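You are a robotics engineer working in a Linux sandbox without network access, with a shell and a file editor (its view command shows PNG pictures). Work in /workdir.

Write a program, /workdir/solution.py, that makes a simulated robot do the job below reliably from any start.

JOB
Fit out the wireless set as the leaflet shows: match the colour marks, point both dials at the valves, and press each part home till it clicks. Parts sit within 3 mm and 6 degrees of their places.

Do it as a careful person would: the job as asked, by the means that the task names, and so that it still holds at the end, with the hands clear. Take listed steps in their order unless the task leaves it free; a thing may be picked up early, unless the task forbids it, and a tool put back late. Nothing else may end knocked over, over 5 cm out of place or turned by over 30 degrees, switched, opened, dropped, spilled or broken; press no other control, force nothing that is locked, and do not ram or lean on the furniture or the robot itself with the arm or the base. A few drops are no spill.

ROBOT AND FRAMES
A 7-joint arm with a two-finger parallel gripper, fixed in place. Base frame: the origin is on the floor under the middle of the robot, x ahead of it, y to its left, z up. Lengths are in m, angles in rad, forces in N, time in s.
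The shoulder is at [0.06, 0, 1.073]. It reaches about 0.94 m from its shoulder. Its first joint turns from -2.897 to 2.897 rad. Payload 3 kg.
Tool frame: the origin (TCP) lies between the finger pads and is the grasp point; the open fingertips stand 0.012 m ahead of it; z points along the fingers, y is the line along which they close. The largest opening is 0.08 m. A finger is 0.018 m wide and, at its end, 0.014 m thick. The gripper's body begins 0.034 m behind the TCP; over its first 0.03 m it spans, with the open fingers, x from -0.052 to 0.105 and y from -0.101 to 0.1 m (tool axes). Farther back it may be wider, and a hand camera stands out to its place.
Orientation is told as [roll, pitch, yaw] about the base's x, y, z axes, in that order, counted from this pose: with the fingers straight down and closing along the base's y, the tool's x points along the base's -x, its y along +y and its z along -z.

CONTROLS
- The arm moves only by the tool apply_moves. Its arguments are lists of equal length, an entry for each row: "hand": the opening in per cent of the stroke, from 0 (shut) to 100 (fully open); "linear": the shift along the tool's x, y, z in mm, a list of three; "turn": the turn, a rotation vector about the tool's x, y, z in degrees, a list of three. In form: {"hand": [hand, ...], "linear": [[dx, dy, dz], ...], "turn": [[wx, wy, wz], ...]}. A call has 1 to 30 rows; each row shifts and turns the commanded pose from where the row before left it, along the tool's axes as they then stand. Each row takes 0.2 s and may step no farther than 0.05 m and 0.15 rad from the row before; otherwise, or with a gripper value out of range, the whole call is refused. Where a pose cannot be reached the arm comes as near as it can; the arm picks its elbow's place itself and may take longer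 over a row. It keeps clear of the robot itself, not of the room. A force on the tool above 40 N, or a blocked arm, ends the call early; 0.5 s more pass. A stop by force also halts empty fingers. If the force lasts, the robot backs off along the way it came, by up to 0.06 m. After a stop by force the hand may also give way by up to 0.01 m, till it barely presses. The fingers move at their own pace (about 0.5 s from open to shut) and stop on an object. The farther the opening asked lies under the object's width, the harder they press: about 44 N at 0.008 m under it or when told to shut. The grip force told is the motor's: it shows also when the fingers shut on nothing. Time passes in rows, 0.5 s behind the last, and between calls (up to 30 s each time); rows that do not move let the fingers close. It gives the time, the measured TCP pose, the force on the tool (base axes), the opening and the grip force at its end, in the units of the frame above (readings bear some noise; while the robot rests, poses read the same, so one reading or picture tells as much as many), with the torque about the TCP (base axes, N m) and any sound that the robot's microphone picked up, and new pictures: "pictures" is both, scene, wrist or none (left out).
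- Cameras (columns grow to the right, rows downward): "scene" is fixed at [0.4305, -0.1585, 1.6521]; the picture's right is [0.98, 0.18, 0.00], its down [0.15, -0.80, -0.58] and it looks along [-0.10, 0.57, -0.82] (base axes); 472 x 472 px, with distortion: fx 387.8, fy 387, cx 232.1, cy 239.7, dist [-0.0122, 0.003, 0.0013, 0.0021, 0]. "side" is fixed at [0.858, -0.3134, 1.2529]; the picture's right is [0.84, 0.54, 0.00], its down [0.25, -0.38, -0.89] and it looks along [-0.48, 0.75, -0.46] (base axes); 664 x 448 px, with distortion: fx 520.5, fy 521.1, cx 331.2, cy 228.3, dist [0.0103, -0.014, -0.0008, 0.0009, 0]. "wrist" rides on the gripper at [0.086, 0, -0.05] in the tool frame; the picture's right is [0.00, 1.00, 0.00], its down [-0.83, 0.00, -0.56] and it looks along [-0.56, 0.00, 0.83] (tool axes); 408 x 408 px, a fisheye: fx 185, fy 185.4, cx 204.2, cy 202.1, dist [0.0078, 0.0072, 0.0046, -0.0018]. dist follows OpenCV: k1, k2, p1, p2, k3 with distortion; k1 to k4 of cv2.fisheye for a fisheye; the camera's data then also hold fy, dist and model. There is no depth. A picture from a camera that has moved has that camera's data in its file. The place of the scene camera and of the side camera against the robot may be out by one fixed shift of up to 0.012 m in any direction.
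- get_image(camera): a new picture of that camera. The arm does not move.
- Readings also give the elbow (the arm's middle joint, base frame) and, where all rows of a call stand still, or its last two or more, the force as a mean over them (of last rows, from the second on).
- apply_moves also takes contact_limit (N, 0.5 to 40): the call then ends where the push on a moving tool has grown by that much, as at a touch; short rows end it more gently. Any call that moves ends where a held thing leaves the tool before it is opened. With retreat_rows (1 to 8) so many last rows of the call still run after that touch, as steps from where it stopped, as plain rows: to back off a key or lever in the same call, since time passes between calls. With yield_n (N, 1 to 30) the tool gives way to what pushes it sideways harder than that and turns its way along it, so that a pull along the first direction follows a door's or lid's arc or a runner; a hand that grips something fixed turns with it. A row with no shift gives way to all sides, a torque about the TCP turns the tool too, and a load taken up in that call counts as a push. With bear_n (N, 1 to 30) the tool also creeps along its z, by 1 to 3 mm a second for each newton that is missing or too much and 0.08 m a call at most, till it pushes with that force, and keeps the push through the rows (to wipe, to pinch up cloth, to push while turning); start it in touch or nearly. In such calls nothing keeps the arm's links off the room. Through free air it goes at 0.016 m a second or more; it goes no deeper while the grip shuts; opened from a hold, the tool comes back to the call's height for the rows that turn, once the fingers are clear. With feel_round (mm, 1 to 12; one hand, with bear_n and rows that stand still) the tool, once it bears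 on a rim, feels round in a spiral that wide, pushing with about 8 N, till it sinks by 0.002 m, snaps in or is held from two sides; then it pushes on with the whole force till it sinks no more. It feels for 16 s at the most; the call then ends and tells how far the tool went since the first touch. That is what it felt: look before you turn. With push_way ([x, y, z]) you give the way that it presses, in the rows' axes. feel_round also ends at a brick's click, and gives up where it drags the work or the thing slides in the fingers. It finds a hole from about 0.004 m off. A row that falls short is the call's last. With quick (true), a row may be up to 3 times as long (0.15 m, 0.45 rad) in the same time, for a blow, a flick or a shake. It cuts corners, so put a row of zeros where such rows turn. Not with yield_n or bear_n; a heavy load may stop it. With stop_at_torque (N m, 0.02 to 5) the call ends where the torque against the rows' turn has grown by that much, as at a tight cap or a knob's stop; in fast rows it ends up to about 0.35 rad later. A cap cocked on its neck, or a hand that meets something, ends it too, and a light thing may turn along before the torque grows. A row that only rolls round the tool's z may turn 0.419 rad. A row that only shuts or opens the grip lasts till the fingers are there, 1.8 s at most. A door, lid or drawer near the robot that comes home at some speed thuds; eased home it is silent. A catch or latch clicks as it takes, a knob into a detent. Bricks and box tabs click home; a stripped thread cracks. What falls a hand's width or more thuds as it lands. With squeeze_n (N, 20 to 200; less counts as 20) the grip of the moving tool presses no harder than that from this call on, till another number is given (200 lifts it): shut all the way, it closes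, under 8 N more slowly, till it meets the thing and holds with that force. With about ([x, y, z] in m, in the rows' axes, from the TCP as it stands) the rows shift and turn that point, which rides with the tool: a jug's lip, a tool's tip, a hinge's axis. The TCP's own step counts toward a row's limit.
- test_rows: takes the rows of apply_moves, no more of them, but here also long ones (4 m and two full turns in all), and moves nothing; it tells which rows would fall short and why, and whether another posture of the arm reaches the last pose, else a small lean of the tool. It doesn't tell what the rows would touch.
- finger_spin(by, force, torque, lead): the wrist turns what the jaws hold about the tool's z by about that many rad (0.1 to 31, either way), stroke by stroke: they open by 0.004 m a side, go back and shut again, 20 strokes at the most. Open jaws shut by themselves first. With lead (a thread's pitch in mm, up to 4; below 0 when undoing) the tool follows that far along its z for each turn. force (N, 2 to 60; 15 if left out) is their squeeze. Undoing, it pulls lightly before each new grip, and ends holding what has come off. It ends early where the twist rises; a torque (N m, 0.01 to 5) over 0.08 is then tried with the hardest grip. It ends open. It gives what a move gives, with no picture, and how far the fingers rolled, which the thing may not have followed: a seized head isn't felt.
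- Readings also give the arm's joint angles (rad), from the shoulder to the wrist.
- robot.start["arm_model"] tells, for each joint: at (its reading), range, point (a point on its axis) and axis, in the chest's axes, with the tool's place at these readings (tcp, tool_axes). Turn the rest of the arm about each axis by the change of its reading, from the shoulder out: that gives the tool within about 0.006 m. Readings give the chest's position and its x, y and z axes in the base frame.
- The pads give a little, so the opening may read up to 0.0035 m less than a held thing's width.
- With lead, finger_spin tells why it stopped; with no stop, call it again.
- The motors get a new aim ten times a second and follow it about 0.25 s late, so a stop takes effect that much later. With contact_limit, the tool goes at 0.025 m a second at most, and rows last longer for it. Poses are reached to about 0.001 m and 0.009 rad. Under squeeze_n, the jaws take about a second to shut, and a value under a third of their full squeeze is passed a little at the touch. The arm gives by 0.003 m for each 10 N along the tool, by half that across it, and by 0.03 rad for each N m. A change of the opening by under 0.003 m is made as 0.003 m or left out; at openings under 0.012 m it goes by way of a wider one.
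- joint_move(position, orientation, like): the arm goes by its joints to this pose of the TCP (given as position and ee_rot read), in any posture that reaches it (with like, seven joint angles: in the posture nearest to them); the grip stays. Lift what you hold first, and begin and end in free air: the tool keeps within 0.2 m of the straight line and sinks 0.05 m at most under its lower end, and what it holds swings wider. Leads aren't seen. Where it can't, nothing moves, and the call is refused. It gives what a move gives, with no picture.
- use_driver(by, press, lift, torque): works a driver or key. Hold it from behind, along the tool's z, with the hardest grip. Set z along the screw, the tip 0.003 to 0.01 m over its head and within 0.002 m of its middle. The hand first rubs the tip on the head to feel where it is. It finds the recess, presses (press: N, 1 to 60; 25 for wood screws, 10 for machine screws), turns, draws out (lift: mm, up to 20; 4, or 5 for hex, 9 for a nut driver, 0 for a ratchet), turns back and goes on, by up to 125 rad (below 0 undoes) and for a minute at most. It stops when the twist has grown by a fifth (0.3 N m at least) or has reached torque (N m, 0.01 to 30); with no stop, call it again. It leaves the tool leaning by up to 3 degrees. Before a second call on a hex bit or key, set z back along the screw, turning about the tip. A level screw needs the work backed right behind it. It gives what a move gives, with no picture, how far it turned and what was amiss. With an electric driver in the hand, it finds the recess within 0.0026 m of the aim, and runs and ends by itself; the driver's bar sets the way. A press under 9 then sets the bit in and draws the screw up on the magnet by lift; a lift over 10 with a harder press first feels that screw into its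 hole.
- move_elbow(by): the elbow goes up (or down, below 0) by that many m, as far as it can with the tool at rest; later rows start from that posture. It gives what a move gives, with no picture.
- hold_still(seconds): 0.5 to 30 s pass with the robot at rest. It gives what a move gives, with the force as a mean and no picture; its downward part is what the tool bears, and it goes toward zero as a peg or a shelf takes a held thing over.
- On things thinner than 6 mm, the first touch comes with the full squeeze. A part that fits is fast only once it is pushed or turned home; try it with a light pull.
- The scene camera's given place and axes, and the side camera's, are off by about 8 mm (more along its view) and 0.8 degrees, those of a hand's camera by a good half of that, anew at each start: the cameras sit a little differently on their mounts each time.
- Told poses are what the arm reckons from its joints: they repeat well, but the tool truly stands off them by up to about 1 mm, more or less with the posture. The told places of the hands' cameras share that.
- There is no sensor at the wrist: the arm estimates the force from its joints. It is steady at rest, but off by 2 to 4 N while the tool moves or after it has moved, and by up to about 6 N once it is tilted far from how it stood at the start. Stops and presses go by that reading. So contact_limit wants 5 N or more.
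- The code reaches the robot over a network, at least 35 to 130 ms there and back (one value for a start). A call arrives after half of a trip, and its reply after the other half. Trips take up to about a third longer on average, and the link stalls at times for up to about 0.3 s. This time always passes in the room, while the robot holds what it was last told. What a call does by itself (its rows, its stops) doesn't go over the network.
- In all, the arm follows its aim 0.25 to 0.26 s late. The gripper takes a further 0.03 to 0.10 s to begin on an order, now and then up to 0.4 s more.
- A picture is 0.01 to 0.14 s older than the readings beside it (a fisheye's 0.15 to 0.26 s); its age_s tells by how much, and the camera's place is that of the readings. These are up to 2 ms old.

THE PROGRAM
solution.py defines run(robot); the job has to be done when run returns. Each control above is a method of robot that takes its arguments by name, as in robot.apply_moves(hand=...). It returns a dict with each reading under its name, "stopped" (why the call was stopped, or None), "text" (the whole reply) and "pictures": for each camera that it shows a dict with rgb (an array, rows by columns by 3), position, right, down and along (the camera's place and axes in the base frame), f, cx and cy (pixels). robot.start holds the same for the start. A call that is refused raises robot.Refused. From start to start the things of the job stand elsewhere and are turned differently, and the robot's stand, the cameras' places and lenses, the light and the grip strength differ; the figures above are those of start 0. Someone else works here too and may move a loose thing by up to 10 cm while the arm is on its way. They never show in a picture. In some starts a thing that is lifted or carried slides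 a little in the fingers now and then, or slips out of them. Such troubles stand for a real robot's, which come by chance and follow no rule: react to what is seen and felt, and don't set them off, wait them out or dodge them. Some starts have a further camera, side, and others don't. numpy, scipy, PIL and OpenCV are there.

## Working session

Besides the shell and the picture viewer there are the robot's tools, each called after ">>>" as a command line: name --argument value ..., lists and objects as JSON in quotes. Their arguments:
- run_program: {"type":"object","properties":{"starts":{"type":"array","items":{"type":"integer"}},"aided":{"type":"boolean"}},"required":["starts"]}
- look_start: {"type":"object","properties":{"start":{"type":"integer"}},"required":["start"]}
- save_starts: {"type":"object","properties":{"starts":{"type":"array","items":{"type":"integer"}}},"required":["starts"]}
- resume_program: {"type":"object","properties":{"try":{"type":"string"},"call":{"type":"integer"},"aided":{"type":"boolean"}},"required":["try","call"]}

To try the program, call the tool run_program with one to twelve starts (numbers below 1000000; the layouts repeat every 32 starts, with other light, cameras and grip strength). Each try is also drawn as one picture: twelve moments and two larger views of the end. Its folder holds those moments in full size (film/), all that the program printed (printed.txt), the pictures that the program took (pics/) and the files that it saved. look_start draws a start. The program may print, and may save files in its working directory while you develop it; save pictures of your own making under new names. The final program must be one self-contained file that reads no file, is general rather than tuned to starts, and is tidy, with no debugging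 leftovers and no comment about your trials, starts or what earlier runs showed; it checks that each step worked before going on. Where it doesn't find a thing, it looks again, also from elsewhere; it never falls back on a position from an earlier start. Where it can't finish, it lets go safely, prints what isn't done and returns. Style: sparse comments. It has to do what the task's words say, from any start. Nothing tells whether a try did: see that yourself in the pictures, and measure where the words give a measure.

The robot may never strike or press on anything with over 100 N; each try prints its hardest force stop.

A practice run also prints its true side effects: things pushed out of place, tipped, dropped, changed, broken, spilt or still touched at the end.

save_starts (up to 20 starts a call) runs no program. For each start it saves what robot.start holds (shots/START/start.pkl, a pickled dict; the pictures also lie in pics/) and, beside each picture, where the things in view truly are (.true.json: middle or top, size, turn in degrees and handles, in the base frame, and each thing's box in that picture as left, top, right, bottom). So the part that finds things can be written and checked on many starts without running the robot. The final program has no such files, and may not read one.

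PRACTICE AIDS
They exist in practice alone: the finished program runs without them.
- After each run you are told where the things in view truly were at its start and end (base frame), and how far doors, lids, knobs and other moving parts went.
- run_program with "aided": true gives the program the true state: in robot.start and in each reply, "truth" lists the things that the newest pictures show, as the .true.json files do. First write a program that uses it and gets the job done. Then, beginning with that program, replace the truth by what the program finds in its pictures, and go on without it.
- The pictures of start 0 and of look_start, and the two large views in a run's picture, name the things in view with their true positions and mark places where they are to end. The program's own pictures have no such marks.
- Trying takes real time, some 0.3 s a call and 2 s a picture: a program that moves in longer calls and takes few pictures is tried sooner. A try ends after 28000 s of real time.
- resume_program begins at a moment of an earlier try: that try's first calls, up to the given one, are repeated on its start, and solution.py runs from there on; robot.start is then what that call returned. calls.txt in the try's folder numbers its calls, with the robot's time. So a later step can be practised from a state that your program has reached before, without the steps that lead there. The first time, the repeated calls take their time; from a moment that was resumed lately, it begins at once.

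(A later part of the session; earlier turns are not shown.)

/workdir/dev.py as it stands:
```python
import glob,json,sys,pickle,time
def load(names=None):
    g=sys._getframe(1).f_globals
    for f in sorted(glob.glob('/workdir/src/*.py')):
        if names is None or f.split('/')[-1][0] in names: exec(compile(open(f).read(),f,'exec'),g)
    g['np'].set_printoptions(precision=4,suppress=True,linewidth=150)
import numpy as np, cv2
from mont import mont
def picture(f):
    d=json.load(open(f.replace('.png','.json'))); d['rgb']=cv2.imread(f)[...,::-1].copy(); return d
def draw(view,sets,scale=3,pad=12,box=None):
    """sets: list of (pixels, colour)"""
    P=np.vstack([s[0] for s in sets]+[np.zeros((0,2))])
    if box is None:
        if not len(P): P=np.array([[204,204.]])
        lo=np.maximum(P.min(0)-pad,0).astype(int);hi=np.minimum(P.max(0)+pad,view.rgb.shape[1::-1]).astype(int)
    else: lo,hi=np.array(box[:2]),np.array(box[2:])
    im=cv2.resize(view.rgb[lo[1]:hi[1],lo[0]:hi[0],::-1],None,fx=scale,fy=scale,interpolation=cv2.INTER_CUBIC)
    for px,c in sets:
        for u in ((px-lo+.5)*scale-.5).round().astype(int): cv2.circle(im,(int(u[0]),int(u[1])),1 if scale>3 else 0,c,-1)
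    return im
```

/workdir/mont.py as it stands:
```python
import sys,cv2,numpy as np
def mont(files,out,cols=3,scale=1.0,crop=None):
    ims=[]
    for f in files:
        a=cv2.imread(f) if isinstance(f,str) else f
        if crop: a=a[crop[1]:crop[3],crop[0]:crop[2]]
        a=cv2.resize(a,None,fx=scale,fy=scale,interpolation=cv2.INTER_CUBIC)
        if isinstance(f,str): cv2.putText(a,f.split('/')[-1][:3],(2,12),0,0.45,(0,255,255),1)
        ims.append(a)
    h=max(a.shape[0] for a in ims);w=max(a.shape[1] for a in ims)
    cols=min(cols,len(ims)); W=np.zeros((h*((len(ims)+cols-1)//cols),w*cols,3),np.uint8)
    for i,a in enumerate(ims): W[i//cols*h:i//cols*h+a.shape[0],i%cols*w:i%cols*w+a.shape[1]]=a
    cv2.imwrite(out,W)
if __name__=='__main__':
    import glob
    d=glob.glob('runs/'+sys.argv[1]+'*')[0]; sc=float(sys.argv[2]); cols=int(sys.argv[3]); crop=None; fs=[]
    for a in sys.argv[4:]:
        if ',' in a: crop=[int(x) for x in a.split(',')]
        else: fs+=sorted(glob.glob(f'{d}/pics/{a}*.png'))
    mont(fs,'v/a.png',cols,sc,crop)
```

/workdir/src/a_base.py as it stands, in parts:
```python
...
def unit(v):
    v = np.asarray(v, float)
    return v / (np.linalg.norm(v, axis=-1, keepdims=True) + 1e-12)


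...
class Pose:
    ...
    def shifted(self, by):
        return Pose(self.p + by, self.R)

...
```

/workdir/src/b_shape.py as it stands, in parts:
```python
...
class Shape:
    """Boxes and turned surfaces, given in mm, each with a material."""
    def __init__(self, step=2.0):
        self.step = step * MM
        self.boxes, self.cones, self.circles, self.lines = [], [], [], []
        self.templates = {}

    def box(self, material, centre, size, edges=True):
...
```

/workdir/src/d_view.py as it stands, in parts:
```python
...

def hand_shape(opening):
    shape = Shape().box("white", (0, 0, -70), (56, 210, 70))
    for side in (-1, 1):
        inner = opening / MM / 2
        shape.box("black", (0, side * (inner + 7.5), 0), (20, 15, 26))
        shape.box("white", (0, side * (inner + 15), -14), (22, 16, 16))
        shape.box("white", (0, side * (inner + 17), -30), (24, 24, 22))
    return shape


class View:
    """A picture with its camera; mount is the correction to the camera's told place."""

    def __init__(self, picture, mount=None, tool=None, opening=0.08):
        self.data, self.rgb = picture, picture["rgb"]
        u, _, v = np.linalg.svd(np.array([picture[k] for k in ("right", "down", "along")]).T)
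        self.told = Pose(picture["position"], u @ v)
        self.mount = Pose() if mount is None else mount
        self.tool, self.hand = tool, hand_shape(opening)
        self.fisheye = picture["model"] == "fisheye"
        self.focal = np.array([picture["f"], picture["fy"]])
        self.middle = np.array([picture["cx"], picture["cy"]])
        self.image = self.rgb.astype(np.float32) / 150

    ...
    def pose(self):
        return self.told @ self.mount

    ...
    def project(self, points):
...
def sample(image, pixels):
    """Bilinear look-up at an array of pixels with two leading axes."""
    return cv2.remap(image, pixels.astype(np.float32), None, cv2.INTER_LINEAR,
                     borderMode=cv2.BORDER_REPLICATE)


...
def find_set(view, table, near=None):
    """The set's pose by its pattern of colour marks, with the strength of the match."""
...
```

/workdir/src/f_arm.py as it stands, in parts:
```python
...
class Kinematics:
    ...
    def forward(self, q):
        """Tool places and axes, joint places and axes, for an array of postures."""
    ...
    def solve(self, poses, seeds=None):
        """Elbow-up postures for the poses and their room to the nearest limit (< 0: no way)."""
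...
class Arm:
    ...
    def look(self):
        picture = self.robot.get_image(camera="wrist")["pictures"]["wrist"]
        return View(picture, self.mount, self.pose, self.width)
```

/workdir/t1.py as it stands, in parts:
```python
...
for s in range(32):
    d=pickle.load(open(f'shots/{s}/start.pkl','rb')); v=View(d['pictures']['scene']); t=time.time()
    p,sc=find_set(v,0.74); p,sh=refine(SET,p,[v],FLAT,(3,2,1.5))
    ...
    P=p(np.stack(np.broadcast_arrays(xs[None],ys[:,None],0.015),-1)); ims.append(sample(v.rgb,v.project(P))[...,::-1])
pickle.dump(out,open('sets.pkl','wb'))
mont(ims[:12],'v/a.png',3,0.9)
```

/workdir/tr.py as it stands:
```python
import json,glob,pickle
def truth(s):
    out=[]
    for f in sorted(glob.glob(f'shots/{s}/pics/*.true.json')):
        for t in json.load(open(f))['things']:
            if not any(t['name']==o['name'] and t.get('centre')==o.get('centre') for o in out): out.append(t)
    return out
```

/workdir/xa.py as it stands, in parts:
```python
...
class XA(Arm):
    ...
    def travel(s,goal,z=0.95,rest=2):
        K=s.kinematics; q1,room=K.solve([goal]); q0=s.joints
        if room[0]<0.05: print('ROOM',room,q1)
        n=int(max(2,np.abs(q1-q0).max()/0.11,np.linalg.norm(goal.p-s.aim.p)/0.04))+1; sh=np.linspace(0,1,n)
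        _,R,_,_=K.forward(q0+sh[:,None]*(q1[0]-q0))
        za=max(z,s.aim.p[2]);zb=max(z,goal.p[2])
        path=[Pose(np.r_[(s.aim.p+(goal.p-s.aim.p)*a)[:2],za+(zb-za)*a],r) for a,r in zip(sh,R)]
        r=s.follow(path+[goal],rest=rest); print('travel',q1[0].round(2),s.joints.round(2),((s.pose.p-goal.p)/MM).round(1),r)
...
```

View /workdir/v/a.png

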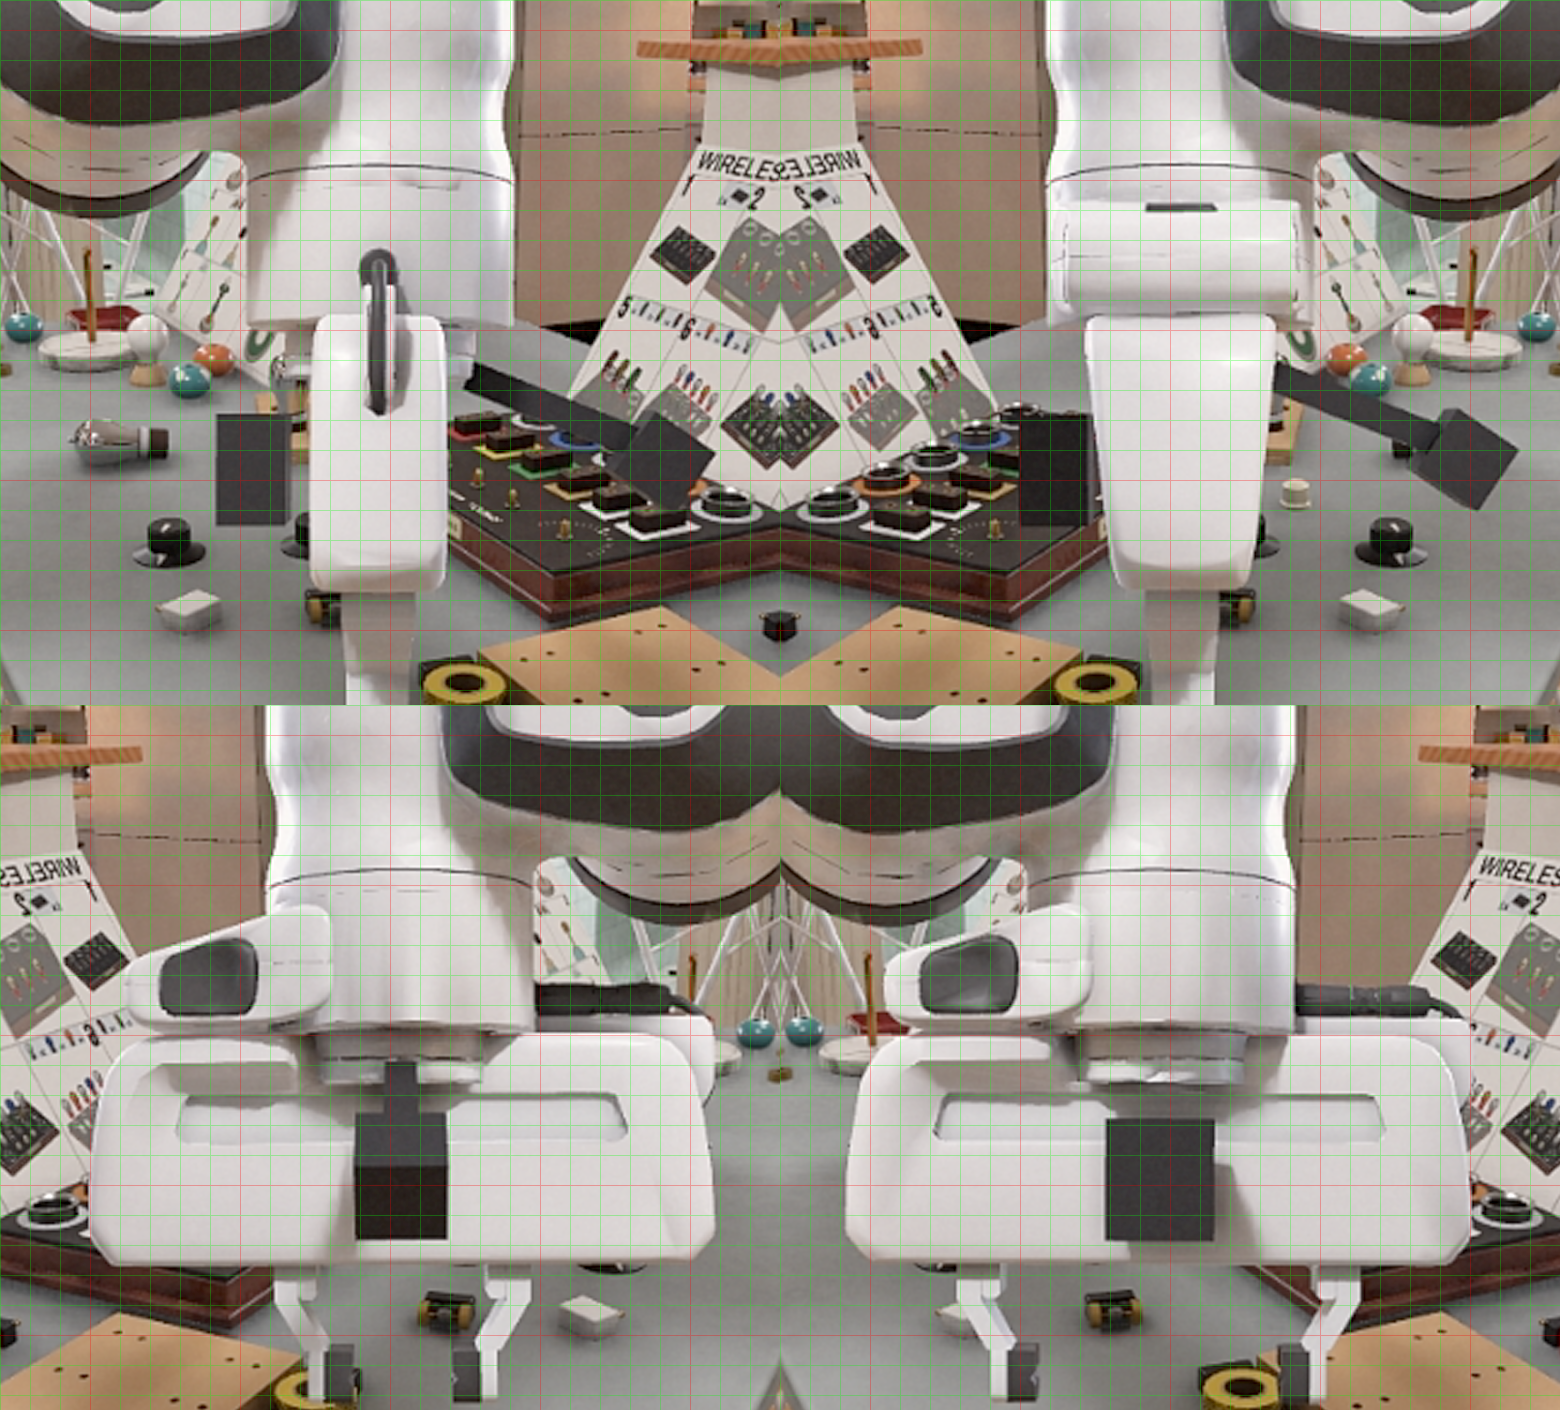

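```bash
cd /workdir && cat > t5.py <<'EOF'
from dev import *
from tr import truth
load('abcd')
S=pickle.load(open('sets.pkl','rb'))
xs=np.arange(-.7,.7,.001); ys=np.arange(.35,-.6,-.001)
ims=[]
for s in range(32):
    st=pickle.load(open(f'shots/{s}/start.pkl','rb')); v=View(st['pictures']['scene']); P=Pose(*S[s])
    pts=P(np.stack(np.broadcast_arrays(xs[None],ys[:,None],0.),-1)); px=v.project(pts)
    ok=(px>0).all(2)&(px<471).all(2); im=sample(v.rgb[...,::-1].astype(np.float32),px); im[~ok]=np.nan; ims.append(im[::2,::2].astype(np.float16))
im=np.nan_to_num(np.nanmedian(np.array(ims,np.float32),0)).astype(np.uint8); im=cv2.resize(im,None,fx=2,fy=2)
C=dict(valve=(255,0,0),coil=(0,0,255),detector=(0,255,0),plug=(255,255,255),dial=(0,0,0),knob=(0,255,255))
for s in range(32):
    P=Pose(*S[s]).inv()
    for t in truth(s):
        p=P(t['centre']); cv2.circle(im,(int((p[0]+.7)*1000),int((.35-p[1])*1000)),4,C[t['name'].split()[-1]],-1)
for x in range(0,1400,100): cv2.putText(im,str(x-700),(x,940),0,.45,(255,255,0))
for y in range(50,950,100): cv2.putText(im,str(350-y),(0,y),0,.45,(255,255,0))
cv2.imwrite('v/a.png',im)
EOF
python3 t5.py 2>&1 | tail -2
```

```text
(no output)
```

View /workdir/v/a.png

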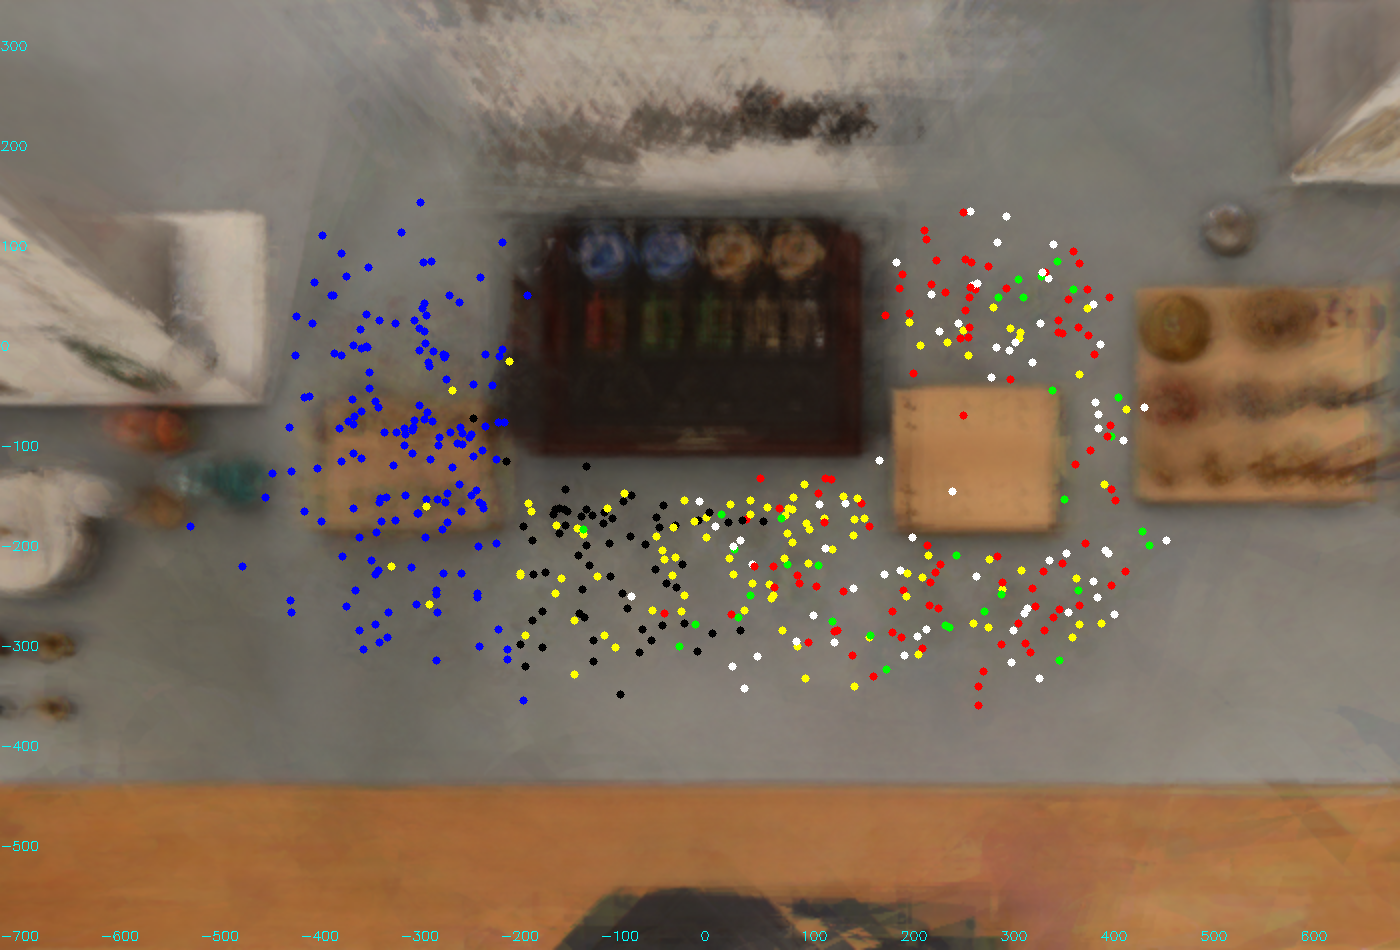

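```bash
cd /workdir && cat > t6.py <<'EOF'
from dev import *
load('abcdf')
for s in range(0,32,3):
    st=pickle.load(open(f'shots/{s}/start.pkl','rb')); v=View(st['pictures']['wrist'])
    T=Pose(st['position'],Rotation.from_euler('xyz',st['ee_rot']).as_matrix()@DOWN); c=T.inv()@v.told
    print(s,c.p,c.R[:,2],v.focal,v.rgb.shape,st['position'],np.round(st['joint angles'],1),list(st['pictures']))
K=Kinematics(st); print(K.low,K.high); print(K.forward(np.array([[0,.4,0,1.9,0,1.1,0]]))[2:])
EOF
python3 t6.py
```

```text
0 [ 0.0865  0.0003 -0.0514] [-0.5628 -0.0003  0.8266] [185.  185.4] (408, 408, 3) [0.0398, 0.3793, 1.0406] [ 1.2 -0.5  0.4  2.6  0.2  1.   1.4] ['scene', 'wrist', 'side']
3 [ 0.0864 -0.0001 -0.0508] [-0.5612  0.0002  0.8277] [185.  185.4] (408, 408, 3) [0.4739, 0.1023, 1.0466] [ 0.2 -0.3  0.   2.5  0.   1.   0.2] ['scene', 'wrist', 'side']
6 [ 0.0859  0.0004 -0.0511] [-0.5634 -0.0009  0.8262] [185.  185.4] (408, 408, 3) [0.4839, -0.0231, 1.0225] [-0.  -0.3 -0.   2.5 -0.   0.9 -0. ] ['scene', 'wrist', 'side']
9 [ 0.083   0.0003 -0.0462] [-0.5611  0.0011  0.8277] [185.  185.4] (408, 408, 3) [0.4103, 0.3405, 1.0476] [ 0.8 -0.1  0.   2.3  0.   1.   0.8] ['scene', 'wrist', 'side']
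12 [ 0.086   0.0001 -0.0509] [-0.5615 -0.0012  0.8275] [185.  185.4] (408, 408, 3) [0.4445, -0.0875, 1.0528] [-0.2 -0.4 -0.   2.6 -0.   1.  -0.2] ['scene', 'wrist', 'side']
15 [ 0.0852 -0.0002 -0.0496] [-0.5624 -0.0007  0.8269] [185.  185.4] (408, 408, 3) [0.4076, -0.0616, 1.0355] [-0.2 -0.6 -0.   2.7 -0.   1.  -0.2] ['scene', 'wrist', 'side']
18 [ 0.0858  0.0001 -0.0509] [-0.5617 -0.001   0.8273] [185.  185.4] (408, 408, 3) [0.4223, 0.3115, 1.0319] [ 0.7 -0.2  0.   2.4  0.   0.9  0.7] ['scene', 'wrist', 'side']
21 [ 0.0864 -0.0002 -0.051 ] [-0.5616  0.0003  0.8274] [185.  185.4] (408, 408, 3) [0.3187, -0.2115, 1.07] [-0.5 -0.7 -0.2  2.7 -0.1  1.1 -0.6] ['scene', 'wrist', 'side']
24 [ 0.086  -0.0005 -0.0509] [-0.5617 -0.0006  0.8274] [185.  185.4] (408, 408, 3) [0.1457, 0.3463, 1.0139] [ 1.3 -0.5  0.   2.7  0.   0.9  1.3] ['scene', 'wrist', 'side']
27 [ 0.086  -0.0001 -0.0513] [-0.5627 -0.0005  0.8267] [185.  185.4] (408, 408, 3) [0.0953, 0.3846, 1.004] [ 1.3 -0.4  0.2  2.7  0.1  0.9  1.4] ['scene', 'wrist', 'side']
30 [ 0.0864 -0.0001 -0.051 ] [-0.5603 -0.0007  0.8283] [185.  185.4] (408, 408, 3) [0.4085, 0.2952, 1.0152] [ 0.7 -0.2  0.   2.4  0.   0.9  0.7] ['scene', 'wrist', 'side']
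[-2.8623 -1.7279 -2.8623  0.1047 -2.8623 -0.576  -3.6477] [2.8623 1.7279 2.8623 3.0369 2.8623 3.1241 2.0769]
(array([[[ 0.06  , -0.    ,  1.0728],
        [ 0.06  , -0.    ,  1.0728],
        [ 0.183 , -0.    ,  1.3639],
        [ 0.259 , -0.0001,  1.3317],
        [ 0.6003, -0.0001,  1.1374],
        [ 0.6003, -0.0001,  1.1374],
        [ 0.6582, -0.0001,  1.0115]]]), array([[[ 0.    ,  0.    ,  1.    ],
        [ 0.0002,  1.    ,  0.    ],
        [ 0.3894, -0.    ,  0.9211],
        [ 0.0002,  1.    , -0.0001],
        [ 0.7458, -0.0002, -0.6662],
        [ 0.0001,  1.    , -0.    ],
        [-0.2555, -0.    , -0.9668]]]))
```

```bash
cd /workdir && python3 - <<'EOF'
import re
s=open('src/b_shape.py').read()
s=s.replace('''        self.boxes, self.cones, self.circles, self.lines = [], [], [], []
        self.templates = {}
''','''        self.boxes, self.cones, self.circles, self.lines = [], [], [], []
        self.skins = {}
''')
s=s.rstrip('\n')+'''

    def skin(self, step):
        """Evenly spread surface points with their normals, materials and areas."""
        if step not in self.skins:
            patches = []

            def spread(length):
                count = max(1, round(length / (step * MM)))
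                return (np.arange(count) + 0.5) / count

            for centre, half, kind in self.boxes:
                for normal in np.vstack([np.eye(3), -np.eye(3)]):
                    a, b = (np.roll(np.abs(normal), k) * 2 * half for k in (1, 2))
                    u, v = np.meshgrid(spread(a.sum()) - 0.5, spread(b.sum()) - 0.5)
                    points = centre + normal * half + u.reshape(-1, 1) * a + v.reshape(-1, 1) * b
                    patches.append((points, normal, kind, a.sum() * b.sum()))
            for frame, r0, h0, r1, h1, kind in self.cones:
                length = np.hypot(r1 - r0, h1 - h0)
                shares = spread(length)
                for share in shares:
                    radius, height = r0 + share * (r1 - r0), h0 + share * (h1 - h0)
                    at = 2 * np.pi * (spread(2 * np.pi * radius)[:, None] + share)
                    out = np.cos(at) * EX + np.sin(at) * EY
                    normals = unit(out * (h1 - h0) - EZ * (r1 - r0)) @ frame.R.T
                    patches.append((frame(radius * out + height * EZ), normals, kind,
                                    2 * np.pi * radius * length / len(shares)))
            table = np.vstack([np.c_[p, np.broadcast_to(n, p.shape), np.tile((k, a / len(p)), (len(p), 1))]
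                               for p, n, k, a in patches])
            self.skins[step] = table[:, :3], table[:, 3:6], table[:, 6].astype(int), table[:, 7]
        return self.skins[step]
'''
open('src/b_shape.py','w').write(s)
s=open('src/d_view.py').read()
a=s.index('def hand_shape'); b=s.index('class View')
s=s[:a]+s[b:]
open('src/d_view.py','w').write(s)
open('src/c_model.py','a').write('''

def finger_shape(opening, shape=None):
    shape, inner = shape or Shape(), opening / MM / 2
    for side in (-1, 1):
        shape.box("black", (0, side * (inner + 7.3), 2.5), (18, 14.6, 19))
        shape.box("white", (0, side * (inner + 14), -11), (20, 14, 10))
        shape.box("white", (0, side * (inner + 20), -25), (23, 14, 20))
    return shape


def palm_shape():
    return Shape().box("white", (0, 0, -47), (39, 204, 26)).box("white", (0, 0, -86), (52, 206, 52))
''')
s=open('src/d_view.py').read()
s=s.replace("self.tool, self.hand = tool, hand_shape(opening)","self.tool, self.hand = tool, finger_shape(opening, palm_shape())")
open('src/d_view.py','w').write(s)
EOF
cat > solution.py <<'EOF'
import sys; sys.path.insert(0,'/workdir')
from xa import *
sys.stdout=open('log.txt','w',buffering=1)
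def run(robot):
    x=XA(robot); v=View(robot.start['pictures']['scene']); S,m=find_set(v,.74); S,m=find_set(v,.74,S); print(S.p,m)
    out=[]
    for cx,cy,cz,yaw,tilt in [(0,-150,270,0,0),(60,-90,230,80,20),(-60,-90,230,-80,20),(0,-70,230,-170,10),(0,-220,190,0,-25),(0,-70,260,0,30),
        (-250,-60,290,20,5),(-330,-190,280,30,0),(-330,-340,270,30,0),(-110,-350,250,0,0),(110,-350,250,0,0),(330,-340,270,-30,0),(330,-190,280,-20,0),(270,-60,280,-10,5)]:
        R=S.R@T(90+yaw,tilt); g=Pose(S(np.array([cx,cy,cz])*MM)-R@[.086,0,-.05],R)
        for k in range(12):
            if x.kinematics.solve([g])[1][0]>.1: break
            g=g.shifted(unit((x.kinematics.shoulder-g.p)*[1,1,0])*.015)
        x.travel(g,.74); w=x.look(); out.append((w.data,x.pose.p,x.pose.R,x.width))
    truth=robot.get_image(camera='scene').get('truth')
    pickle.dump((S.p,S.R,out,truth),open('survey.pkl','wb'))
EOF
```

```text
(no output)
```

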